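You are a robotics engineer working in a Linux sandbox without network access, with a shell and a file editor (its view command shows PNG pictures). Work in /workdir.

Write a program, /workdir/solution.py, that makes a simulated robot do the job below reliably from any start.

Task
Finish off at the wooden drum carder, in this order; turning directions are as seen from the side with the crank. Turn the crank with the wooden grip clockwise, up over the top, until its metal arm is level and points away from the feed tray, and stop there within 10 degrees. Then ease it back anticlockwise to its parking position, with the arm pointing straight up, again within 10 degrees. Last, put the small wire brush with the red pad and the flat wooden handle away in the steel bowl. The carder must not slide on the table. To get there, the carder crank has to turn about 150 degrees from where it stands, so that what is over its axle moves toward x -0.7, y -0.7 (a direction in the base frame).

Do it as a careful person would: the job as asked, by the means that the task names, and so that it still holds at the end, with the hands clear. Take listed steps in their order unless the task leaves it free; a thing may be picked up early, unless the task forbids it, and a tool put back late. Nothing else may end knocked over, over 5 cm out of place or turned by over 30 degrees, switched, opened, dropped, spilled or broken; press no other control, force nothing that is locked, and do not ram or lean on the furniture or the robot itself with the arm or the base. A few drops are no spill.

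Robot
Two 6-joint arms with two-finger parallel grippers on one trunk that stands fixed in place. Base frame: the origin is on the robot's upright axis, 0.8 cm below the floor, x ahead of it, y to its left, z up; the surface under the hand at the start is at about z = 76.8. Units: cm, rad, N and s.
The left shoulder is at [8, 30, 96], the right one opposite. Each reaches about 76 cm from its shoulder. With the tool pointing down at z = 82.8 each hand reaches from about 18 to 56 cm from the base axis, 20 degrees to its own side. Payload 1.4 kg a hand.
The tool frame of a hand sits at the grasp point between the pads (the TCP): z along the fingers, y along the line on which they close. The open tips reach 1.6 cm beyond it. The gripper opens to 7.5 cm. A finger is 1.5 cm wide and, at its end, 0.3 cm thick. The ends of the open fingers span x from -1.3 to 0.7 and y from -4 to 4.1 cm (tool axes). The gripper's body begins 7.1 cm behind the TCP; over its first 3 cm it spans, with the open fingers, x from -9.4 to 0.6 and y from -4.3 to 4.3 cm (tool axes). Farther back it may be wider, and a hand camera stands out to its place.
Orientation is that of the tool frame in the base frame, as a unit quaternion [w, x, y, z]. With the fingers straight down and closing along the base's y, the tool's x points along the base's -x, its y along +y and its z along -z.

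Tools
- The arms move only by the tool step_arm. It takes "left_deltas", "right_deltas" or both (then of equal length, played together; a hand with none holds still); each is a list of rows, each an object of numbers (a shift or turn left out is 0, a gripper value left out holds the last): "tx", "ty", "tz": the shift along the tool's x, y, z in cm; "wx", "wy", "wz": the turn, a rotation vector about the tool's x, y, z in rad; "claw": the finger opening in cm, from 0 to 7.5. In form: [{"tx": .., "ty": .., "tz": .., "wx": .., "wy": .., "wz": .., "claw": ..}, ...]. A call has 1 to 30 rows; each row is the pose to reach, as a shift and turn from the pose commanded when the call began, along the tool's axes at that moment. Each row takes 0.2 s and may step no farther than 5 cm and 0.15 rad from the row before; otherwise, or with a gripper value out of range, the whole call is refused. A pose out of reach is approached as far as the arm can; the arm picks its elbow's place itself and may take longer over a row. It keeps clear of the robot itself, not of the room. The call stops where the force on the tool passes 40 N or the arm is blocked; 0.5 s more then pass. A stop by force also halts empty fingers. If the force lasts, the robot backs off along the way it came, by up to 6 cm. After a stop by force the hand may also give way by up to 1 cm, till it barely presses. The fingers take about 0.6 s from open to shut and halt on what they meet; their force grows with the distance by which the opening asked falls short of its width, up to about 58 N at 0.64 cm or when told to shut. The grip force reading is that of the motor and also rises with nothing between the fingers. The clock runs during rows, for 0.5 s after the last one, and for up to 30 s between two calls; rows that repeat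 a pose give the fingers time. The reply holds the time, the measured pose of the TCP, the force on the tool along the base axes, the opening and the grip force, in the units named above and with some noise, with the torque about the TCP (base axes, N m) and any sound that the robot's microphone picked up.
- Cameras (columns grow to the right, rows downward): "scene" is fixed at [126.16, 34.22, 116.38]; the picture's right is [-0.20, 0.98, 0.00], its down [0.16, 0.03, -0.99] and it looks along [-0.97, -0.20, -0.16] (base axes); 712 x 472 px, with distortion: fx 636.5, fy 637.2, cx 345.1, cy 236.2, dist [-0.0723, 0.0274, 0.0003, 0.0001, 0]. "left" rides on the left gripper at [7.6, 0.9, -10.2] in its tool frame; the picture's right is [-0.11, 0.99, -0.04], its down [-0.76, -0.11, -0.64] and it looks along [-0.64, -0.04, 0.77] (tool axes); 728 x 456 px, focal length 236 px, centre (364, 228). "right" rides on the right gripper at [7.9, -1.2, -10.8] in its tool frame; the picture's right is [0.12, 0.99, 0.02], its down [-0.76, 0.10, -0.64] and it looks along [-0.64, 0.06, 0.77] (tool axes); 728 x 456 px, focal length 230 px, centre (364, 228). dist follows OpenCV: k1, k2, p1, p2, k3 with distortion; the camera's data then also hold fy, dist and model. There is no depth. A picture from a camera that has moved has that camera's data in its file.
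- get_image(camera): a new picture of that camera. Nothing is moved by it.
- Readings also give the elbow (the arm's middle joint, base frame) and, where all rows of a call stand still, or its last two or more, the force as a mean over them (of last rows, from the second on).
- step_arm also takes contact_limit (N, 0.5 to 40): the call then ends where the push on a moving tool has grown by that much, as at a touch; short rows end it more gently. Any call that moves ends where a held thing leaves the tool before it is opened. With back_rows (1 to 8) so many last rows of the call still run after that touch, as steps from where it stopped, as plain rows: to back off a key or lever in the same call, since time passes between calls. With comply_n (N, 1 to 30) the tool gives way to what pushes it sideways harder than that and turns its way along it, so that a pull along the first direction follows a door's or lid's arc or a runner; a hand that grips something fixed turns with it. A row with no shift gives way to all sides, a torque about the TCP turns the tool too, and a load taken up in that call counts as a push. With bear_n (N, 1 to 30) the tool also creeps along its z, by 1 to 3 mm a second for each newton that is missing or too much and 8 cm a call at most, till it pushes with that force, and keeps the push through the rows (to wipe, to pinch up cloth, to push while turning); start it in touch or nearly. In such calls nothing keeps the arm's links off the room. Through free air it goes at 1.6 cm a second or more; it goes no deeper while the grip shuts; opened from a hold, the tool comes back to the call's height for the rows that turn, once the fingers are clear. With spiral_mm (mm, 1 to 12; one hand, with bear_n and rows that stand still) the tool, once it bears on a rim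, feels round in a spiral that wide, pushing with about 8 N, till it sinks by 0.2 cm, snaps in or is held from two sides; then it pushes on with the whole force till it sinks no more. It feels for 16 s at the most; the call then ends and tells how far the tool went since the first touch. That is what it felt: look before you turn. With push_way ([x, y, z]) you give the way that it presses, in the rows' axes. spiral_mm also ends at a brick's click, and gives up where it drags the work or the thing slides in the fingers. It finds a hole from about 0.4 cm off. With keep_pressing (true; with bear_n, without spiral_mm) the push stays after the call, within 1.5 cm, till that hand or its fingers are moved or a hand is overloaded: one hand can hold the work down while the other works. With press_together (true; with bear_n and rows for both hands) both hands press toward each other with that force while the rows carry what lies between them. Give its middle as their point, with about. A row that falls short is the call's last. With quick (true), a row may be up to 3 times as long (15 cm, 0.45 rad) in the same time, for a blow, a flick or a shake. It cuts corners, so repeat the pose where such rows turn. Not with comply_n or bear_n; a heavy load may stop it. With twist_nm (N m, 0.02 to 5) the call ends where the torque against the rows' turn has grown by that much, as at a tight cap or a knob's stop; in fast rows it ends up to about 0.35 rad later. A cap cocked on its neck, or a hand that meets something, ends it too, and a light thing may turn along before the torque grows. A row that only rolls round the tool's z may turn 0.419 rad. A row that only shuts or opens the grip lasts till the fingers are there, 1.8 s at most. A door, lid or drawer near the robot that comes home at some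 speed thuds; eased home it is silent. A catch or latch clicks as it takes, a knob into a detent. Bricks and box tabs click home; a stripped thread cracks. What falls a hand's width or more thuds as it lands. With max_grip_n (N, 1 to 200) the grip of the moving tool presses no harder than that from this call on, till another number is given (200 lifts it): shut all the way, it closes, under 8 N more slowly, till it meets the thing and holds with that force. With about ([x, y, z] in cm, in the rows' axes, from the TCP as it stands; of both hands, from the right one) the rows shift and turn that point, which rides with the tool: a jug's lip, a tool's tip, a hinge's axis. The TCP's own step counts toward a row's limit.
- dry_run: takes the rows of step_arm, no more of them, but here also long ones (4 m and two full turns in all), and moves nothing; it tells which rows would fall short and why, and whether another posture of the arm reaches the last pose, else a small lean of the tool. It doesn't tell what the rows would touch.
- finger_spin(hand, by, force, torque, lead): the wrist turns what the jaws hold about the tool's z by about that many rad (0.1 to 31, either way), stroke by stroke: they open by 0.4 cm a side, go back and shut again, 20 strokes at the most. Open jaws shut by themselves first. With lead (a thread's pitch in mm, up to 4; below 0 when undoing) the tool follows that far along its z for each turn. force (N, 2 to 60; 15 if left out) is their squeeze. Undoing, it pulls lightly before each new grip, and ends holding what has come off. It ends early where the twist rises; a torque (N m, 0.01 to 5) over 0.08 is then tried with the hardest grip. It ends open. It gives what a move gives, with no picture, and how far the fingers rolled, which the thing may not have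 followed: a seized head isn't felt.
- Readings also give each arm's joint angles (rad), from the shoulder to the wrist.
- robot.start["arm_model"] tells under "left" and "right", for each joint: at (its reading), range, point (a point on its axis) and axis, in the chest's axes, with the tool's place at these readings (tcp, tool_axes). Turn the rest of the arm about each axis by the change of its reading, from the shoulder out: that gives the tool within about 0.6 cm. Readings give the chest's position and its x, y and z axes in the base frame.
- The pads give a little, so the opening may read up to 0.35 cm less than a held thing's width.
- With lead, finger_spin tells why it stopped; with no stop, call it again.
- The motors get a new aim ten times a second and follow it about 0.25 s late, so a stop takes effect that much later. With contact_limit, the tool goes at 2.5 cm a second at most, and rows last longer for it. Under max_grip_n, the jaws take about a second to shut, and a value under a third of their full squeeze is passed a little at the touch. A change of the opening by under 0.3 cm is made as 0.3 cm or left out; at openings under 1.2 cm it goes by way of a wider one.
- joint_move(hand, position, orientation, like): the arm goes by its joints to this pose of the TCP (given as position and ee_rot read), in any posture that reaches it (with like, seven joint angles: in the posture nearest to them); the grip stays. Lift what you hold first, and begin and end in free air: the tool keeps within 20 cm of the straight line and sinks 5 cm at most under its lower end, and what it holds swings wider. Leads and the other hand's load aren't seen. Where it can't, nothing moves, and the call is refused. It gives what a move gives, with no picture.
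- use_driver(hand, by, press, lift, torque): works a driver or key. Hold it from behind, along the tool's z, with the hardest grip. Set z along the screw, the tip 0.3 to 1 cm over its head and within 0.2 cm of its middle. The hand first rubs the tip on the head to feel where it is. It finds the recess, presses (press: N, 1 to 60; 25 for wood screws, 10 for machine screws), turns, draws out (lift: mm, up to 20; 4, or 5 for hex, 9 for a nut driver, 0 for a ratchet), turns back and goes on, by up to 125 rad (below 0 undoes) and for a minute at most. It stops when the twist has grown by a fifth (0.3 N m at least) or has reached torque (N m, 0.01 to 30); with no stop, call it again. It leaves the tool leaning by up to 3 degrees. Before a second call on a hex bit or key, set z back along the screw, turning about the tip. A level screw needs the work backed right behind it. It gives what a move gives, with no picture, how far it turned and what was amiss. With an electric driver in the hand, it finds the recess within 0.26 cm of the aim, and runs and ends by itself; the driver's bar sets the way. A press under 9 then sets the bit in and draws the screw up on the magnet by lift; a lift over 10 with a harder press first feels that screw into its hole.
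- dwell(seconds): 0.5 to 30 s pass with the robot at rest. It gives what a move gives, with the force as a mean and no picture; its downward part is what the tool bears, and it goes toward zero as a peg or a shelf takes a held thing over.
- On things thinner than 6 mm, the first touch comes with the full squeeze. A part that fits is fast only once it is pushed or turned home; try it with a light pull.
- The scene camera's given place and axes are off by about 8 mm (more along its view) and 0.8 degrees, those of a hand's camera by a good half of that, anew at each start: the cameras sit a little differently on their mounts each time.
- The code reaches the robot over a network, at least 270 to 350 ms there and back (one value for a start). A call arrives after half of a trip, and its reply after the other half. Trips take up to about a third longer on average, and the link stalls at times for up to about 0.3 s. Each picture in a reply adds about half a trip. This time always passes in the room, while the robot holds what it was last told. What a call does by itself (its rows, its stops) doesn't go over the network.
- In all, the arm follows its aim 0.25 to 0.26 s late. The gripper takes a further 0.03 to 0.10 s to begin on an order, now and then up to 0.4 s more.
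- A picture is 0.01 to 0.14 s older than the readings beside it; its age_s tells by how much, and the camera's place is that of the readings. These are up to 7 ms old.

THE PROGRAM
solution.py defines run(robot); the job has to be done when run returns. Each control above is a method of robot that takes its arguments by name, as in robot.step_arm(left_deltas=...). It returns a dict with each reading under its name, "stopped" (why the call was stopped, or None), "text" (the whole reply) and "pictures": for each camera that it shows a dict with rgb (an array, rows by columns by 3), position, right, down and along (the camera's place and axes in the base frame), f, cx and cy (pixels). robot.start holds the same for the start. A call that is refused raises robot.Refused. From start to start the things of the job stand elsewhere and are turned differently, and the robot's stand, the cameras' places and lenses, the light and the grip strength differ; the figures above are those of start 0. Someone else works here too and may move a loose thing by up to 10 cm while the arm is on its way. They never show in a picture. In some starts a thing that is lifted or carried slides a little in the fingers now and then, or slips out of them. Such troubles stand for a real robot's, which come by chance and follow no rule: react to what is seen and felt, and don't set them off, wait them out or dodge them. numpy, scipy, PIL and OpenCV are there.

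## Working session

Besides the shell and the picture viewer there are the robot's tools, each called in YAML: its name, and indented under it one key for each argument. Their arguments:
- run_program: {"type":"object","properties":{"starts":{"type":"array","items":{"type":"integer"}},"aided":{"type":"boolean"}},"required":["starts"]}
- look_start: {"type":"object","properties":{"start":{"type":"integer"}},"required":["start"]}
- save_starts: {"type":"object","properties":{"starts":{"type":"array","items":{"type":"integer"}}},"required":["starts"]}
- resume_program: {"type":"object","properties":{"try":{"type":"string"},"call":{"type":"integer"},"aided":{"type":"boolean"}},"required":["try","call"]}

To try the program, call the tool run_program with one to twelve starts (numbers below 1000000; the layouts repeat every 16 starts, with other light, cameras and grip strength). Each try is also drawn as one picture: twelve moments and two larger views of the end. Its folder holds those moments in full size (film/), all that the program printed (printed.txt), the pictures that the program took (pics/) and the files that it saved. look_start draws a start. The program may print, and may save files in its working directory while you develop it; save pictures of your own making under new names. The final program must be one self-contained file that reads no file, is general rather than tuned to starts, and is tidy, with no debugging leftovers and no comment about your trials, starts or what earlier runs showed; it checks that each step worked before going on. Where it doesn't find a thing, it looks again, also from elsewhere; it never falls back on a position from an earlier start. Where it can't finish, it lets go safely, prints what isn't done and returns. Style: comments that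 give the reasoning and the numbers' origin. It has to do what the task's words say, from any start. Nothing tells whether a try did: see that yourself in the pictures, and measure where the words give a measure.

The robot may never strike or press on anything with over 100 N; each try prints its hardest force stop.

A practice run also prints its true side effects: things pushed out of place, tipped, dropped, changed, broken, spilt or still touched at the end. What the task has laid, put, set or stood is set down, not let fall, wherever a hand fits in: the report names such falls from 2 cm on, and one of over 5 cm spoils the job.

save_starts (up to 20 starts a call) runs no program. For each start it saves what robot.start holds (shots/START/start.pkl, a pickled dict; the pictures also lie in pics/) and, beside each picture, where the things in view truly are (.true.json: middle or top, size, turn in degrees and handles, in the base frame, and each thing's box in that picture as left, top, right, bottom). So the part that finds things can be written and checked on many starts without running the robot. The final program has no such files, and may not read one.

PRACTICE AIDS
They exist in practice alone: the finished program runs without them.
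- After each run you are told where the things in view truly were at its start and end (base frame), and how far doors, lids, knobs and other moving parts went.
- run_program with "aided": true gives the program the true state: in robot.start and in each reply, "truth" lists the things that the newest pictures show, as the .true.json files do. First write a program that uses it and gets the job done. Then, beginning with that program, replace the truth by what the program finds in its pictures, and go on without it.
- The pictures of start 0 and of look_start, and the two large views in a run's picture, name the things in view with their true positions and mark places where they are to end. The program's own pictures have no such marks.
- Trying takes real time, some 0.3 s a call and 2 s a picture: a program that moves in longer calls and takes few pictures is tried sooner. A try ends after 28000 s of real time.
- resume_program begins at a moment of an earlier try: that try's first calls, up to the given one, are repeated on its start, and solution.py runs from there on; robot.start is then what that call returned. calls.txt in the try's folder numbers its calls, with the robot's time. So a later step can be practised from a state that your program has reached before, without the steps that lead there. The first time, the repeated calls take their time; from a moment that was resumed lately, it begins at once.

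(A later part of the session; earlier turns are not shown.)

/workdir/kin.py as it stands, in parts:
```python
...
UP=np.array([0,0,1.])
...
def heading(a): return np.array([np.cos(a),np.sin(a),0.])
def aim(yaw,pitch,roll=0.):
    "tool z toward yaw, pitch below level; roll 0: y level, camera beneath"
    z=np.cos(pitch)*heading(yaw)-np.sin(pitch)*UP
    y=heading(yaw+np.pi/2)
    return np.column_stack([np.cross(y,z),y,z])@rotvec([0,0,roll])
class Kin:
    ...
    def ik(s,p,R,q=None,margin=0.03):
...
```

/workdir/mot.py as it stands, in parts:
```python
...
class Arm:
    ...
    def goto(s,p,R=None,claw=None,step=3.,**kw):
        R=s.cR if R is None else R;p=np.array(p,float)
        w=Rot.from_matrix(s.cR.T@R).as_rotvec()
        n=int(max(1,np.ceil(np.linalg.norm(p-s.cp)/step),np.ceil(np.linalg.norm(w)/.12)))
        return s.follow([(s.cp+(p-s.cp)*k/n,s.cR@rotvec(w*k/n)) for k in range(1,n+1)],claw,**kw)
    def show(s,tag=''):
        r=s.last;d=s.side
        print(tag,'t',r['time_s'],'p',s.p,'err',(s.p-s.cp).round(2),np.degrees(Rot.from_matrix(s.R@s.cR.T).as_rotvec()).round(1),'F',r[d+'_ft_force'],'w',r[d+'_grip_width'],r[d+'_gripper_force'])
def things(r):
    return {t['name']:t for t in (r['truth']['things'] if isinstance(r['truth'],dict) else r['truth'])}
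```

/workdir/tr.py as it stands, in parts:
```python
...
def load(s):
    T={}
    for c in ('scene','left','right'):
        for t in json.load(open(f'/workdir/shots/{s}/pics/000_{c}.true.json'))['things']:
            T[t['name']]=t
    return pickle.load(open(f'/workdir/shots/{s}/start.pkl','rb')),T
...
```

```bash
cd /workdir; ls runs/002_start4 runs/002_start4/pics; cut -c1-220 runs/002_start4/printed.txt | sed "s/{'name.*'handles'/ /; s/'moves.*'now'/now/; s/'shut_open.*//"
```

```text
runs/002_start4:
calls.txt
film
film.png
log.pkl
pics
printed.txt
solution.py

runs/002_start4/pics:
000_left.json
000_left.png
000_right.json
000_right.png
000_scene.json
000_scene.png
002_left.json
002_left.png
005_left.json
005_left.png
007_left.json
007_left.png
009_left.json
009_left.png
012_left.json
012_left.png
014_left.json
014_left.png
017_left.json
017_left.png
020_left.json
020_left.png
021_scene.json
021_scene.png
023_left.json
023_left.png
029_left.json
029_left.png
030_scene.json
030_scene.png
039_left.json
039_left.png
040_scene.json
040_scene.png
049_left.json
049_left.png
050_scene.json
050_scene.png
053_left.json
053_left.png
 t 1.7 p [ 39.5   29.77 100.85] err [-0.11  0.01 -1.82] [0.  0.  0.1] F [-1.4, -1.2, -1.9] w 7.51 0.1
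time_s: 1.7
left_position: [39.5, 29.77, 100.85]
left_ee_rot: [-0.001, 0.004, 1.0, -0.003]
left_ft_force: [-1.4, -1.2, -1.9]
left_torque: [0.0, -0.03, 0.05]
left_grip_width: 7.51
left_gripper_force: 0.1
left_joint angles: [0.005, 0.438, 0.0, 1.173, 1.531, 1.564, -0.005]
left_elbow: [19.2, 29.89, 119.9]
left hand out of reach, approached as far as the arm can: row 5 (row 5: joint 4 at its end (1 is at the shoulder); short by 1.8 cm and 0.0 rad)
right_position: [39.74, -30.27, 88.3]
right_ee_rot: [0.002, 0.001, 1.0, -0.002]
right_ft_force: [-1.0, -0.1, 0.9]
right_torque: [-0.04, -0.02, -0.01]
right_grip_width: 7.51
right_gripper_force: 0.0
right_joint angles: [-0.007, 0.468, 0.0, 1.634, 1.037, 1.574, -0.005]
right_elbow: [19.89, -30.12, 119.6]
left joints allow a turn about the tool's z of: [2.094, -2.094]
chest position: [0.0, -0.01, 96.0]
chest axes: [[1.0, 0.0, 0.0], [0.0, 1.0, 0.0], [0.0, 0.0, 1.0]]
['stopped', 'text', 'time_s', 'left_position', 'left_ee_rot', 'left_ft_force', 'left_torque', 'left_grip_width', 'left_gripper_force', 'left_joint angles', 'left_elbow', 'left hand out of reach, approached as far as the 
taken ['stopped', 'text', 'taken', 'truth', 'pictures']
v0 t 5.2 p [ 40.65   4.64 102.34] err [-0.01 -0.02 -1.96] [0.1 0.3 0.4] F [5.4, -3.5, 2.2] w 7.51 0.0
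v1 t 7.2 p [48.11  4.1  96.42] err [-0.33  0.09 -1.88] [0.5 0.5 0.2] F [-2.4, 1.6, 1.0] w 7.51 0.0
v2 t 9.1 p [47.46 -2.1  94.55] err [-0.32  0.26 -1.75] [ 0.4  0.3 -0.1] F [-4.8, 3.4, -1.1] w 7.51 0.0
v3 t 11.5 p [58.12  8.2  98.98] err [-0.19 -0.12 -1.32] [ 0.1 -0.5  0.2] F [-10.9, 0.3, -1.6] w 7.51 0.1
v4 t 14.6 p [37.75 -6.59 98.9 ] err [-0.16  0.09 -1.4 ] [-0.5 -0.4 -0.3] F [-0.8, 4.5, -2.3] w 7.51 0.1
v5 t 17.3 p [55.41  0.12 96.24] err [-0.35  0.09 -1.56] [ 0.  -0.   0.4] F [-6.7, 2.4, -0.6] w 7.51 0.1
at t 19.7 p [61.22 -5.11 93.44] err [ 0.1   0.1  -1.09] [-0.1 -1.  -0.2] F [-9.6, 6.4, 0.6] w 7.51 0.0
at t 20.7 p [60.99 -5.2  93.46] err [-0.03  0.12 -2.17] [ 0.4 -0.1 -0. ] F [-2.6, 2.3, -0.5] w 7.51 0.1
shut t 23.0 p [61.41 -4.75 93.58] err [ 0.39  0.57 -2.05] [ 0.6 -0.7  0.7] F [0.0, 1.9, -0.2] w 2.62 55.8
 : [[61.8, -5.9, 94.6]], now: -99.3, 
th45 t 25.3 p [61.04 -5.12 94.35] err [ 0.96  1.15 -3.03] [ 1.  -0.7  0.8] F [3.7, 1.9, -2.8] w 2.62 56.3
   read angle 61.1 8.39 6.62  : [[61.5, -6.2, 95.3]], now: -93.6, 
th30 t 27.1 p [60.01 -6.21 95.91] err [ 1.16  1.31 -2.82] [ 1.5 -1.1  0.8] F [2.5, 3.5, -0.7] w 2.62 55.5
   read angle 46.2 8.1 6.59  : [[60.4, -7.3, 96.9]], now: -78.8, 
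th15 t 28.9 p [58.57 -7.68 97.16] err [ 1.16  1.3  -2.42] [ 1.8 -1.4  0.7] F [7.1, -0.3, 1.0] w 2.62 56.2
   read angle 28.9 7.84 6.58  : [[59.0, -8.8, 98.1]], now: -62.3, 
th0 t 30.7 p [56.93 -9.39 97.73] err [ 1.06  1.15 -2.13] [ 1.7 -1.1  0.6] F [3.7, 0.8, 1.2] w 2.62 55.8
   read angle 10.8 7.56 6.55  : [[57.3, -10.5, 98.7]], now: -45.6, 
 : [[57.2, -10.6, 98.7]], now: -45.3, 
th-15 t 33.5 p [ 55.08 -11.26  97.56] err [ 0.75  0.84 -2.02] [ 1.4 -0.6  0.4] F [2.1, 2.5, 1.1] w 2.62 55.9
   read angle -9.5 7.36 6.56  : [[55.4, -12.4, 98.6]], now: -27.4, 
th-30 t 35.3 p [ 53.75 -12.64  96.91] err [ 0.85  0.92 -1.82] [ 1.4 -0.9  0.5] F [4.5, 0.8, 0.1] w 2.62 55.8
   read angle -25.3 7.31 6.53  : [[54.1, -13.8, 97.9]], now: -13.8, 
th-45 t 37.1 p [ 52.64 -13.8   95.88] err [ 0.97  1.   -1.5 ] [ 1.4 -1.2  0.4] F [3.1, 0.1, 1.5] w 2.62 55.9
   read angle -40.3 7.32 6.51  : [[53.0, -14.9, 96.9]], now: -1.0, 
th-60 t 38.9 p [ 51.74 -14.76  94.58] err [ 1.02  1.   -1.05] [ 1.2 -1.4  0.4] F [1.1, 3.2, 1.5] w 2.62 56.3
   read angle -54.7 7.41 6.48  : [[52.1, -15.9, 95.6]], now: 11.3, 
th-75 t 40.7 p [ 50.99 -15.55  92.82] err [ 0.86  0.82 -0.77] [ 1.  -1.5  0.4] F [2.8, 1.7, 2.8] w 2.62 56.2
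   read angle -70.6 7.57 6.46  : [[51.3, -16.6, 93.8]], now: 25.4, 
th-90 t 42.5 p [ 50.58 -16.03  90.74] err [ 0.65  0.54 -0.66] [ 0.8 -1.1  0.2] F [-1.2, 2.8, 3.2] w 2.62 55.7
   read angle -86.8 7.78 6.41  : [[50.8, -17.1, 91.8]], now: 39.8, 
 : [[50.8, -17.1, 91.8]], now: 39.8, 
th-75 t 45.2 p [ 50.58 -15.99  90.87] err [ 0.45  0.38 -2.72] [ 1.1 -0.8  0.3] F [2.6, -1.2, -4.3] w 2.62 56.3
   read angle -85.8 7.76 6.44  : [[50.8, -17.1, 91.8]], now: 39.9, 
th-60 t 47.0 p [ 50.78 -15.73  91.61] err [ 0.06  0.03 -4.02] [ 1.7  0.2 -0.2] F [3.2, -2.6, -4.5] w 2.58 55.8
   read angle -80.0 7.53 6.48  : [[51.0, -17.0, 92.5]], now: 35.1, 
th-45 t 48.8 p [ 51.4  -15.05  93.24] err [-0.27 -0.25 -4.14] [ 1.5  0.9 -0.4] F [-0.9, 1.1, -4.0] w 2.58 56.2
   read angle -65.6 7.13 6.52  : [[51.4, -16.5, 94.1]], now: 23.2, 
th-30 t 50.6 p [ 52.09 -14.3   94.74] err [-0.81 -0.74 -3.99] [ 1.   1.5 -0.8] F [1.8, -4.4, -5.2] w 2.58 56.2
   read angle -51.0 7.05 6.55  : [[52.0, -15.9, 95.6]], now: 11.5, 
th-15 t 52.4 p [ 52.97 -13.39  95.93] err [-1.36 -1.29 -3.65] [ 0.3  2.3 -1.6] F [-0.3, -3.2, -1.8] w 2.58 55.8
   read angle -36.8 7.03 6.56  : [[52.9, -15.0, 96.8]], now: -0.1, 
th0 t 54.2 p [ 54.31 -12.02  97.04] err [-1.56 -1.48 -2.82] [-0.7  2.4 -2. ] F [-2.5, -2.2, 0.3] w 2.58 55.6
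   read angle -18.8 7.12 6.57  : [[54.2, -13.7, 98.0]], now: -15.1, 
 : [[54.2, -13.6, 98.0]], now: -15.6, 
open t 56.4 p [ 55.73 -10.61  97.38] err [-0.14 -0.07 -2.48] [ 0.   0.9 -0.1] F [0.4, -0.6, -1.3] w 7.48 0.0
 : [[54.3, -13.6, 98.0]], now: -16.0, 
```

View /workdir/runs/002_start4/film.png

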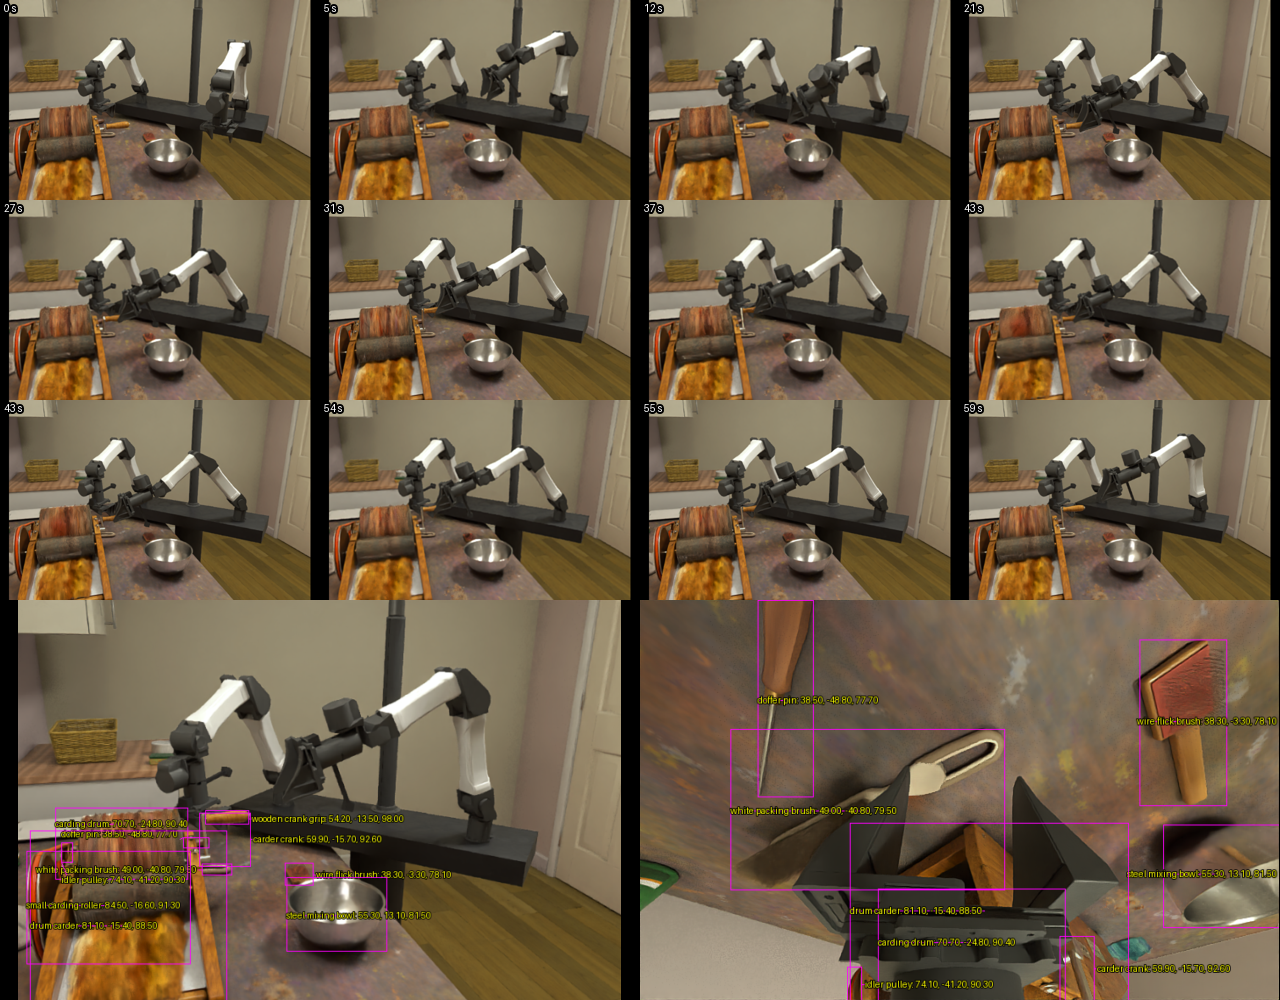

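```bash
cd /workdir; cat > mont.py <<'E'
import sys,numpy as np,cv2
out=sys.argv[1];cols=int(sys.argv[2]);w=int(sys.argv[3]);fs=sys.argv[4:]
ims=[]
for f in fs:
    im=cv2.imread(f)
    if 'left' in f.split('/')[-1] or 'right' in f.split('/')[-1]: im=im[::-1,::-1]
    im=cv2.resize(im,(w,int(w*456/728)),interpolation=cv2.INTER_AREA if w<im.shape[1] else cv2.INTER_CUBIC)
    cv2.putText(im,f.split('/')[-1][:-4],(4,14),0,.45,(0,255,255),1);ims.append(im)
while len(ims)%cols: ims.append(ims[0]*0)
cv2.imwrite(out,np.vstack([np.hstack(ims[i:i+cols]) for i in range(0,len(ims),cols)]))
E
cd runs/002_start4/pics; python3 /workdir/mont.py /workdir/v/a.png 3 600 005_left.png 007_left.png 009_left.png 012_left.png 014_left.png 017_left.png 020_left.png 039_left.png 053_left.png
```

```text
(no output)
```

View /workdir/v/a.png

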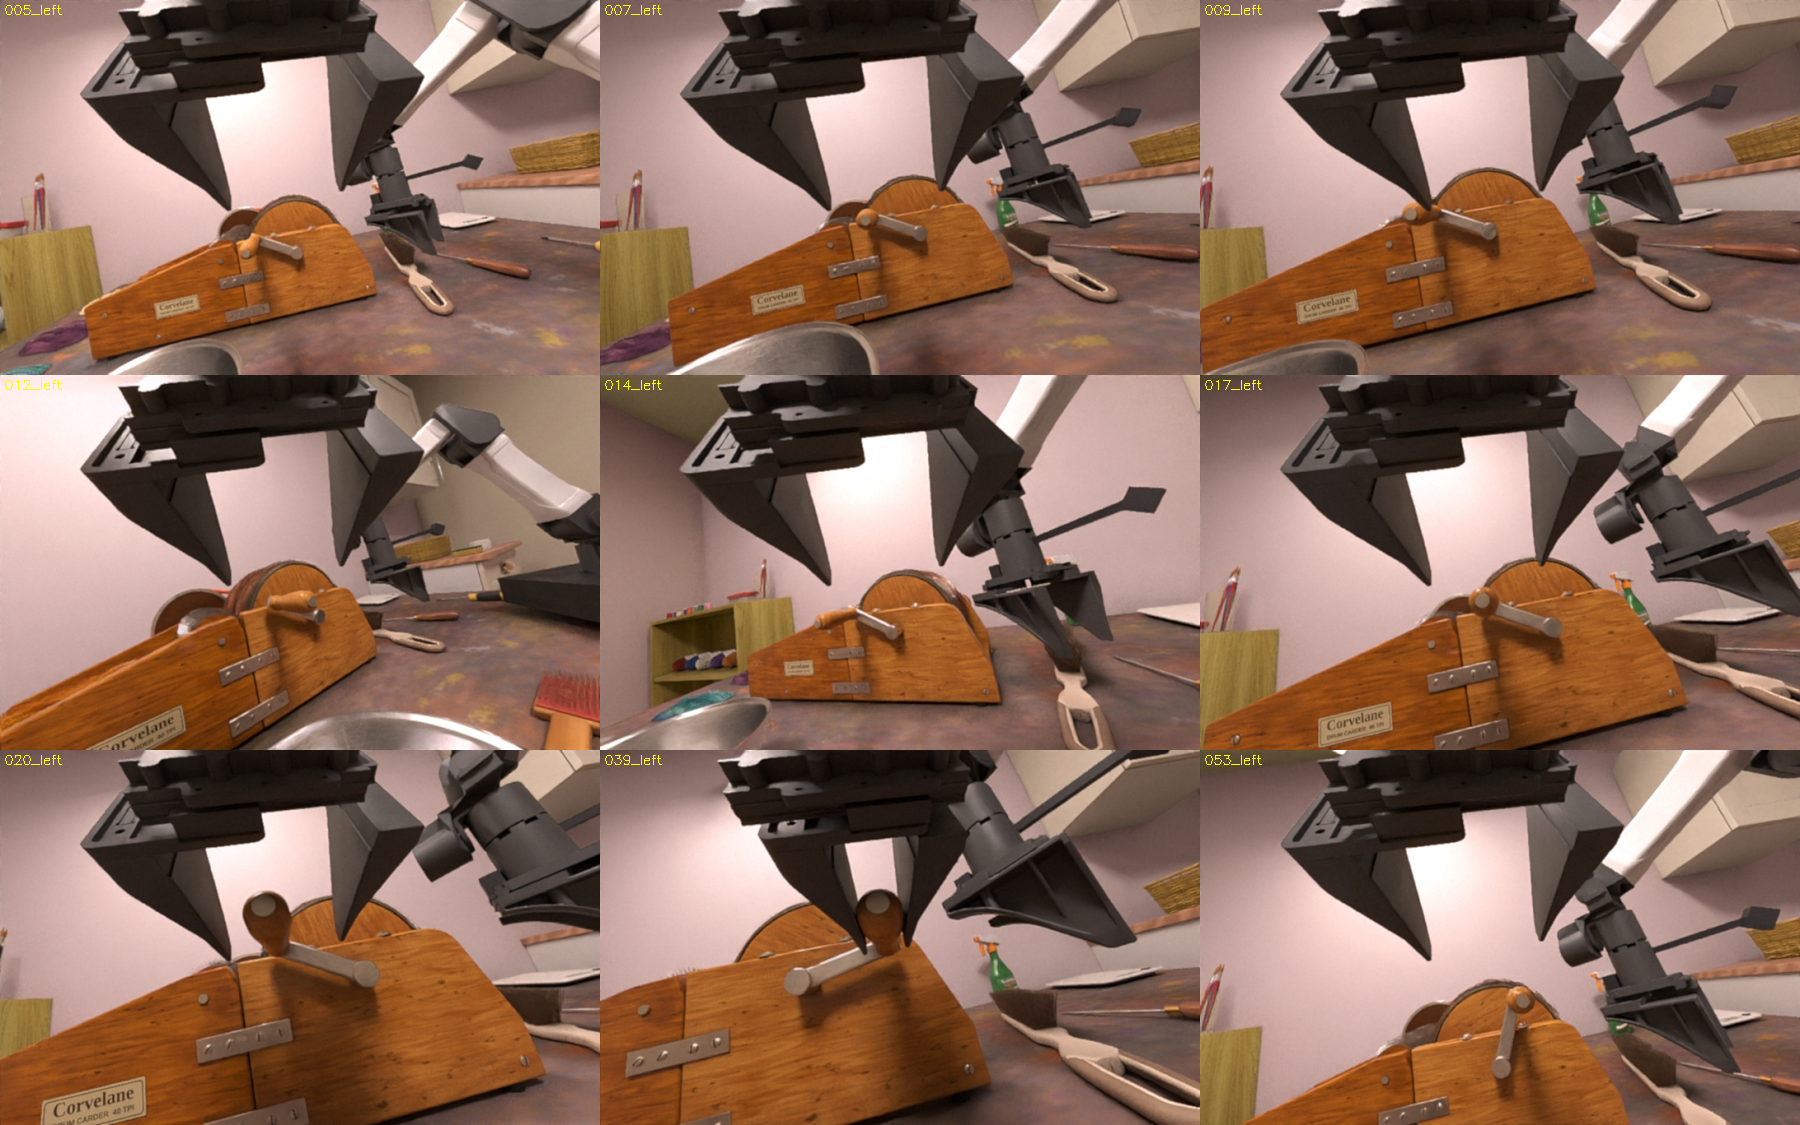

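```bash
cd /workdir; cat > t2.py <<'E'
from kin import *;from tr import *
np.set_printoptions(suppress=True,precision=2,linewidth=200)
for s in range(20):
    d,T=load(s)
    o=[]
    for h in('left','right'):
        P=d['pictures'][h];R=Rot.from_quat(d[h+'_ee_rot'],scalar_first=True).as_matrix()
        o+=[R.T@(P['position']-d[h+'_position']),R.T@P['along'],(R.T@P['right'])[0].round(2),P['f'],'dist' in P]
    print(s,*o)
d,T=load(0);K=Kin(d,'left');Kr=Kin(d,'right')
for p,y,pi in [((34,14,108),-38,50),((34,14,112),-38,55),((34,10,104),-38,75),((34,10,108),-38,72),((28,14,106),-38,72)]:
    print(p,K.ik(np.array(p),aim(np.radians(y),np.radians(pi))))
for p,y,pi in [((30,-30,98),0,90),((24,-45,98),-40,90),((28,-48,104),-40,75)]:
    print(p,Kr.ik(np.array(p),aim(np.radians(y),np.radians(pi))))
E
python3 t2.py
cat > ex2.py <<'E'
def run(robot):
    np.set_printoptions(suppress=True,linewidth=200)
    rad=np.radians
    T=things(robot.start);c=T['carder crank'];piv=np.array(c['pivot']);yaw=np.arctan2(c['axis'][1],c['axis'][0])
    out=-heading(yaw);tray=heading(yaw+np.pi/2)
    L=Arm(robot,'left');Rr=Arm(robot,'right');log=[('start',robot.start,robot.start)]
    def pic(tag,cam='left'):
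        r=robot.get_image(camera=cam);log.append((tag,r,L.last));T.update(things(r));return r
    Rr.goto([32,-30,98]);Rr.goto([26,-46,102],aim(rad(-40),rad(80)))
    L.goto([38,30,98])
    L.goto([34,14,108],aim(rad(-38),rad(50)));pic('A')
    for i,(o,t,z,pit,dy) in enumerate([(24,3,12,35,0),(22,-10,10,30,25),(18,20,10,30,-20),(16,7.3,8.5,22,0)]):
        L.goto(piv+o*out+t*tray+z*UP,aim(yaw+np.radians(dy),np.radians(pit)));pic(f'c{i}')
    L.goto(piv+31*out+2*tray+16*UP,aim(yaw,rad(72)));L.show('B');pic('B')
    b=np.array(T['wire flick brush']['centre']);w=np.array(T['steel mixing bowl']['centre']);by=rad(T['wire flick brush']['yaw'])
    L.goto(w+6*out+20*UP,aim(yaw+.3,rad(72)));pic('w0')
    L.goto(w+16*out+9*UP,aim(yaw+.3,rad(45)));pic('w1')
    L.goto(b+6*out+22*UP,aim(yaw,rad(75)));pic('b0')
    b=np.array(T['wire flick brush']['centre']);by=rad(T['wire flick brush']['yaw'])
    L.goto(b+2*out-3*tray+12*UP,aim(yaw,rad(80)));pic('b1')
    L.goto(b+14*UP,aim(by,rad(90)));L.show('b2');pic('b2')
    L.goto(b+12*out-3*tray+16*UP,aim(yaw,rad(50)));pic('b3')
    pickle.dump(log,open('log.pkl','wb'))
E
cat kin.py mot.py ex2.py > solution.py
```

```text
0 [  7.64   0.94 -10.03] [-0.64 -0.05  0.76] -0.11 235.8 False [  7.93  -1.18 -10.67] [-0.64  0.06  0.76] 0.12 229.5 False
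1 [  8.09   0.74 -10.06] [-0.65 -0.09  0.75] -0.16 226.3 False [  8.8   -0.82 -10.53] [-0.66 -0.    0.75] 0.1 251.9 False
2 [  8.36   0.72 -10.55] [-0.67 -0.11  0.74] -0.06 233.3 False [  8.87  -0.17 -10.68] [-0.65  0.12  0.75] 0.21 278.4 False
3 [  8.42   0.92 -10.19] [-0.54 -0.03  0.84] -0.08 229.6 False [  7.84  -1.32 -10.53] [-0.62  0.08  0.78] 0.16 270.3 False
4 [  7.84   0.52 -10.29] [-0.57 -0.09  0.82] -0.18 249.2 False [  7.64  -1.17 -10.15] [-0.63  0.08  0.77] 0.11 224.4 False
5 [  8.77   0.48 -10.22] [-0.62 -0.08  0.78] -0.15 258.1 False [  7.94  -1.03 -10.62] [-0.67  0.09  0.74] 0.16 259.2 False
6 [  8.93   0.25 -10.59] [-0.64 -0.01  0.77] -0.14 223.5 False [  8.09  -1.1  -10.67] [-0.54 -0.02  0.84] 0.07 263.7 False
7 [  8.59   0.35 -10.26] [-0.67 -0.04  0.74] -0.06 224.4 False [  8.39  -0.91 -10.31] [-0.66  0.04  0.75] 0.06 254.3 False
8 [  8.32   1.24 -10.58] [-0.57  0.01  0.82] -0.03 263.9 False [  7.71  -0.47 -10.08] [-0.59  0.    0.81] 0.15 226.3 False
9 [  7.84   0.62 -10.23] [-0.57 -0.05  0.82] -0.08 261.9 False [  7.78  -1.12 -10.01] [-0.64  0.08  0.76] 0.15 268.4 False
10 [  8.81   0.78 -10.38] [-0.62 -0.11  0.77] -0.13 248.3 False [  7.79  -0.67 -10.35] [-0.62  0.03  0.78] 0.14 251.9 False
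11 [  7.85   1.12 -10.18] [-0.59 -0.12  0.8 ] -0.07 246.5 False [  7.93  -0.89 -10.49] [-0.63  0.05  0.78] 0.04 271.5 False
12 [  8.81   0.56 -10.3 ] [-0.63 -0.05  0.78] -0.17 235.6 False [  8.37  -1.35 -10.55] [-0.61  0.06  0.79] 0.13 239.0 False
13 [  8.77   1.04 -10.38] [-0.61 -0.07  0.79] -0.02 278.3 False [  8.31  -0.94 -10.5 ] [-0.57  0.11  0.81] 0.21 261.1 False
14 [  8.46   0.23 -10.39] [-0.66 -0.07  0.75] -0.15 230.2 False [  7.79  -0.26 -10.11] [-0.66  0.04  0.75] 0.09 239.2 False
15 [  8.41   0.89 -10.62] [-0.62 -0.09  0.78] -0.07 221.7 False [  7.82  -0.62 -10.41] [-0.65  0.04  0.76] 0.11 259.1 False
16 [  8.76   0.74 -10.49] [-0.57 -0.03  0.82] -0.02 231.9 False [  8.1   -1.31 -10.66] [-0.68  0.01  0.74] 0.13 277.3 False
17 [  8.64   0.53 -10.58] [-0.54 -0.    0.84] -0.01 239.7 False [  8.34  -1.16 -10.2 ] [-0.58  0.01  0.81] 0.05 232.8 False
18 [  7.79   0.63 -10.2 ] [-0.55 -0.07  0.83] -0.04 231.4 False [  7.7   -1.33 -10.23] [-0.58  0.12  0.8 ] 0.1 256.9 False
19 [  8.25   0.82 -10.02] [-0.65 -0.04  0.76] -0.14 227.2 False [  8.02  -1.17 -10.21] [-0.55  0.11  0.83] 0.19 223.9 False
(34, 14, 108) [ 0.48 -0.22  1.73  0.94  1.45 -0.14]
(34, 14, 112) [ 0.49 -0.08  1.4   1.22  1.47 -0.15]
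(34, 10, 104) [ 0.62  0.23  1.31  1.34  1.56 -0.04]
(34, 10, 108) [ 0.62  0.24  1.14  1.45  1.56 -0.04]
(28, 14, 106) [ 0.63 -0.08  1.57  1.33  1.56 -0.03]
(30, -30, 98) [-0.    0.05  1.78  1.32  1.57 -0.  ]
(24, -45, 98) [-0.7   0.02  1.8   1.32  1.57  0.  ]
(28, -48, 104) [-0.69 -0.    1.57  1.31  1.57  0.01]
```

run_program:
  starts: [0,8,3]
  aided: true

```text
start 0: the program ran to its end; ended at 42 s after 27 calls; force stops 0; side effects: none; picture: runs/003_start0/film.png
truly, at the start (base frame, cm): carder crank middle [66.7, -0.7, 91.6], turned to -100.0 degrees (shut 0.0, open 360.0); wire flick brush middle [42.2, 8.6, 78.1], turned -148.0 degrees; steel mixing bowl middle [58.2, 26.3, 81.5], turned -148.0 degrees; doffer pin middle [33.0, -39.5, 77.7], turned 10.0 degrees; white packing brush middle [55.0, -29.8, 79.6], turned -60.0 degrees; flat screwdriver middle [26.7, -55.5, 78.4], turned 4.0 degrees; wooden crank grip middle [66.0, 6.9, 94.5], turned to -0.0 degrees (shut 0.0, open 360.0); carding drum middle [75.6, -11.8, 90.3], turned to -100.0 degrees (shut 0.0, open 360.0)
truly, at the end (base frame, cm): carder crank middle [66.7, -0.7, 91.6], turned to -100.0 degrees (shut 0.0, open 360.0); wire flick brush middle [42.2, 8.6, 78.1], turned -148.0 degrees; steel mixing bowl middle [58.2, 26.3, 81.5], turned -148.0 degrees; doffer pin middle [33.0, -39.5, 77.7], turned 10.0 degrees; flat screwdriver middle [26.7, -55.5, 78.4], turned 4.0 degrees; wooden crank grip middle [66.0, 6.9, 94.5], turned to -0.0 degrees (shut 0.0, open 360.0); sponge middle [5.0, -76.0, 92.2]; white packing brush middle [55.0, -29.8, 79.6], turned -60.0 degrees
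truly, parts that move: carder crank turns from 0 (shut) to 360 (open) degrees: -100 at the start, -100 to -100 on the way, -100 at the end; wooden crank grip turns from 0 (shut) to 360 (open) degrees: -0 at the start, -0 to -0 on the way, -0 at the end; carding drum turns from 0 (shut) to 360 (open) degrees: -100 at the start, -100 to -100 on the way, -100 at the end; small carding roller turns from 0 (shut) to 360 (open) degrees: 26.8 at the start, 26.8 to 26.8 on the way, 26.8 at the end
B t 21.9 p [ 43.28  18.55 106.41] err [-0.6  -1.74  0.11] [-0.6 -1.6  2.4] F [-7.6, 2.8, -6.2] w 7.5 0.1
b2 t 36.5 p [41.6   6.52 91.6 ] err [-0.6  -2.08 -0.5 ] [-0.2  0.6  2.2] F [-1.9, 0.8, -1.4] w 7.5 0.1

start 8: the program ran to its end; ended at 40 s after 27 calls; force stops 0; side effects: none; picture: runs/003_start8/film.png
truly, at the start (base frame, cm): carder crank middle [58.2, -26.5, 90.5], turned to -100.0 degrees (shut 0.0, open 360.0); wire flick brush middle [34.4, -14.0, 77.1], turned -136.0 degrees; steel mixing bowl middle [51.6, 1.0, 80.4], turned -149.0 degrees; wooden crank grip middle [58.6, -18.8, 93.5], turned to -0.0 degrees (shut 0.0, open 360.0); carding drum middle [65.5, -38.7, 89.2], turned to -100.0 degrees (shut 0.0, open 360.0); white packing brush middle [42.8, -52.4, 78.5], turned -42.0 degrees; doffer pin middle [20.7, -57.2, 76.7], turned -55.0 degrees; drum carder middle [76.8, -30.6, 87.5], turned -141.0 degrees; idler pulley middle [66.9, -55.5, 89.2], turned to 95.9 degrees (shut 0.0, open 360.0); small carding roller middle [80.0, -32.1, 90.3], turned to 26.8 degrees (shut 0.0, open 360.0)
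truly, at the end (base frame, cm): carder crank middle [58.2, -26.5, 90.5], turned to -100.0 degrees (shut 0.0, open 360.0); wire flick brush middle [34.4, -14.0, 77.1], turned -136.0 degrees; steel mixing bowl middle [51.6, 1.0, 80.4], turned -149.0 degrees; doffer pin middle [20.7, -57.2, 76.7], turned -55.0 degrees; wooden crank grip middle [58.6, -18.8, 93.5], turned to -0.0 degrees (shut 0.0, open 360.0); white packing brush middle [42.8, -52.4, 78.5], turned -42.0 degrees; flat screwdriver middle [4.9, -72.4, 77.3], turned -87.0 degrees; carding drum middle [65.5, -38.7, 89.2], turned to -100.0 degrees (shut 0.0, open 360.0); idler pulley middle [66.9, -55.5, 89.2], turned to 95.9 degrees (shut 0.0, open 360.0)
truly, parts that move: carder crank turns from 0 (shut) to 360 (open) degrees: -100 at the start, -100 to -100 on the way, -100 at the end; wooden crank grip turns from 0 (shut) to 360 (open) degrees: -0 at the start, -0 to -0 on the way, -0 at the end; carding drum turns from 0 (shut) to 360 (open) degrees: -100 at the start, -100 to -100 on the way, -100 at the end; idler pulley turns from 0 (shut) to 360 (open) degrees: 95.9 at the start, 95.9 to 95.9 on the way, 95.9 at the end; small carding roller turns from 0 (shut) to 360 (open) degrees: 26.8 at the start, 26.8 to 26.8 on the way, 26.8 at the end
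B t 22.6 p [ 39.68  -3.47 104.7 ] err [ 1.26 -0.83 -0.5 ] [-4.6 -3.5 -0.1] F [-4.2, 4.1, -3.6] w 7.5 0.1
b2 t 35.1 p [ 32.88 -15.03  90.51] err [-1.52 -1.03 -0.59] [-17.7   0.8  81.7] F [0.0, 0.8, 0.6] w 7.5 0.0

start 3: the program ran to its end; ended at 40 s after 27 calls; force stops 0; side effects: none; picture: runs/003_start3/film.png
truly, at the start (base frame, cm): carder crank middle [58.7, -11.9, 91.3], turned to -100.0 degrees (shut 0.0, open 360.0); wire flick brush middle [33.7, -2.2, 77.8], turned -122.0 degrees; steel mixing bowl middle [48.3, 14.3, 81.2], turned -145.0 degrees; white packing brush middle [46.9, -39.8, 79.2], turned -28.0 degrees; doffer pin middle [30.3, -48.7, 77.4], turned -2.0 degrees; carding drum middle [67.9, -22.7, 89.9], turned to -100.0 degrees (shut 0.0, open 360.0); wooden crank grip middle [57.7, -4.3, 94.2], turned to -0.0 degrees (shut 0.0, open 360.0); drum carder middle [77.7, -12.8, 88.2], turned -131.0 degrees; small carding roller middle [81.1, -13.7, 91.0], turned to 26.8 degrees (shut 0.0, open 360.0)
truly, at the end (base frame, cm): carder crank middle [58.7, -11.9, 91.3], turned to -100.0 degrees (shut 0.0, open 360.0); wire flick brush middle [33.7, -2.2, 77.8], turned -122.0 degrees; steel mixing bowl middle [48.3, 14.3, 81.2], turned -145.0 degrees; doffer pin middle [30.3, -48.7, 77.4], turned -2.0 degrees; flat screwdriver middle [19.7, -69.7, 78.0], turned -1.0 degrees; white packing brush middle [46.9, -39.8, 79.2], turned -28.0 degrees; wooden crank grip middle [57.7, -4.3, 94.2], turned to -0.0 degrees (shut 0.0, open 360.0)
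truly, parts that move: carder crank turns from 0 (shut) to 360 (open) degrees: -100 at the start, -100 to -100 on the way, -100 at the end; carding drum turns from 0 (shut) to 360 (open) degrees: -100 at the start, -100 to -100 on the way, -100 at the end; wooden crank grip turns from 0 (shut) to 360 (open) degrees: -0 at the start, -0 to -0 on the way, -0 at the end; small carding roller turns from 0 (shut) to 360 (open) degrees: 26.8 at the start, 26.8 to 26.8 on the way, 26.8 at the end
B t 21.5 p [ 34.88   8.21 106.07] err [-0.06  0.14  0.07] [-0.3 -0.3 -0.3] F [-5.4, 5.3, -6.0] w 7.5 0.1
b2 t 35.5 p [33.76 -2.07 91.91] err [0.06 0.13 0.11] [-0.4  0.   0.4] F [1.5, -1.3, 0.0] w 7.5 0.0
```

```bash
cd /workdir; python3 -c "
import pickle
for s in (0,8):
  for tag,r,l in pickle.load(open(f'runs/003_start{s}/log.pkl','rb')):
    print(s,tag,l['left_position'],l['left_joint angles'],[x for x in l['text'].split('\n') if 'reach' in x or 'clear' in x])
"; head -c 600 runs/003_start8/calls.txt; cd runs/003_start3/pics; ls *png | tr '\n' ' '; python3 /workdir/mont.py /workdir/v/a.png 3 600 $(ls *left.png | sed -n '2p;3p;7,13p')
```

```text
0 start [39.72, 29.7, 88.38] [0.005, 0.466, 0.0, 1.632, 1.042, 1.562, -0.003] []
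0 A [34.13, 14.14, 108.08] [0.471, -0.209, 0.0, 1.712, 0.958, 1.45, -0.141] []
0 c0 [49.31, 16.11, 102.35] [0.182, 0.112, 0.0, 1.775, 0.382, 1.121, -0.351] []
0 c1 [42.25, 5.4, 100.16] [0.7, -0.01, 0.0, 2.059, 0.094, 1.899, 0.195] []
0 c2 [64.58, 23.77, 100.74] [-0.082, 1.065, 0.0, 0.335, 1.107, 0.674, -0.829] ["left hand out of reach, approached as far as the arm can: row 11 (row 11: the arm can't take that pose from this posture; short by 1.5 cm and 0.035 rad)"]
0 c3 [57.7, 12.86, 98.16] [0.194, 0.384, 0.0, 1.778, -0.145, 1.089, -0.209] []
0 B [43.28, 18.55, 106.41] [0.286, 0.401, 0.0, 0.991, 1.433, 1.442, -0.401] []
0 w0 [55.24, 28.91, 102.36] [0.012, 0.806, 0.0, 0.517, 1.407, 1.442, -0.386] []
0 w1 [44.7, 35.67, 90.1] [-0.284, 0.126, 0.0, 2.14, 0.241, 1.105, -0.538] []
0 b0 [36.93, 10.68, 100.22] [0.555, 0.281, 0.0, 1.403, 1.192, 1.522, -0.154] []
0 b1 [37.99, 5.82, 90.32] [0.649, 0.524, 0.0, 1.452, 0.984, 1.557, -0.066] []
0 b2 [41.6, 6.52, 91.6] [0.679, 0.569, 0.0, 1.344, 1.234, 1.564, -1.868] []
0 b3 [30.55, 12.18, 94.06] [0.595, -0.309, 0.0, 2.349, 0.417, 1.487, -0.093] []
8 start [39.81, 30.05, 88.52] [0.002, 0.466, 0.0, 1.627, 1.044, 1.578, -0.005] []
8 A [34.15, 14.0, 108.02] [0.475, -0.204, 0.0, 1.709, 0.958, 1.45, -0.138] []
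8 c0 [43.47, -7.01, 101.07] [0.752, 0.337, 0.0, 1.562, 0.302, 1.468, -0.073] []
8 c1 [34.75, -17.17, 99.46] [1.168, 0.489, 0.0, 1.452, 0.274, 2.168, 0.405] []
8 c2 [60.57, -1.38, 99.54] [0.377, 0.981, 0.0, 0.6, 0.702, 0.862, -0.524] []
8 c3 [51.98, -10.78, 96.44] [0.677, 0.621, 0.0, 1.485, -0.113, 1.37, -0.086] []
8 B [39.68, -3.47, 104.7] [0.775, 0.805, 0.0, 0.41, 1.517, 1.522, -0.103] ['left hand out of reach, approached as far as the arm can: row 8 (row 8: joint 4 at its end (1 is at the shoulder); short by 1.6 cm and 0.087 rad)']
8 w0 [49.22, 4.62, 99.73] [0.52, 0.855, 0.0, 0.536, 1.356, 1.524, -0.059] []
8 w1 [43.65, 11.55, 87.47] [0.408, 0.187, 0.0, 2.276, -0.164, 1.426, -0.096] []
8 b0 [31.95, -10.42, 98.64] [1.002, 0.728, 0.0, 0.803, 1.258, 1.604, 0.106] []
8 b1 [32.79, -15.1, 90.51] [1.035, 1.145, 0.0, 0.346, 1.37, 1.609, 0.138] ["left hand out of reach, approached as far as the arm can: row 4 (row 4: the arm can't take that pose from this posture; short by 1.7 cm and 0.017 rad)"]
8 b2 [32.88, -15.03, 90.51] [1.037, 1.147, 0.0, 0.346, 1.37, 1.609, 0.094] ["left hand out of reach, approached as far as the arm can: row 1 (row 1: the arm can't take that pose from this posture; short by 0.3 cm and 0.052 rad)"]
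8 b3 [25.86, -21.13, 92.55] [1.318, 1.155, 0.0, 0.3, 1.464, 2.211, 1.47] ['left hand out of reach, approached as far as the arm can: row 11 (row 11: joint 4 at its end (1 is at the shoulder); short by 0.6 cm and 0.052 rad)']
1 1.7 s step_arm
2 3.8 s step_arm
3 5.5 s step_arm
4 7.9 s step_arm
5 8.3 s get_image
6 11.1 s step_arm
7 11.5 s get_image
8 13.6 s step_arm
9 13.9 s get_image
10 17.2 s step_arm
11 17.6 s get_image
12 19.6 s step_arm
13 20.0 s get_image
14 22.6 s step_arm
15 23.0 s get_image
16 25.3 s step_arm
17 25.6 s get_image
18 27.7 s step_arm
19 28.1 s get_image
20 31.2 s step_arm
21 31.6 s get_image
22 33.5 s step_arm
23 33.9 s get_image
24 35.1 s step_arm
25 35.5 s get_image
26 38.8 s step_arm
27 39.3 s get_image
000_left.png 000_right.png 000_scene.png 006_left.png 008_left.png 011_left.png 014_left.png 016_left.png 019_left.png 021_left.png 023_left.png 026_left.png 028_left.png 031_left.png 034_left.png 
```

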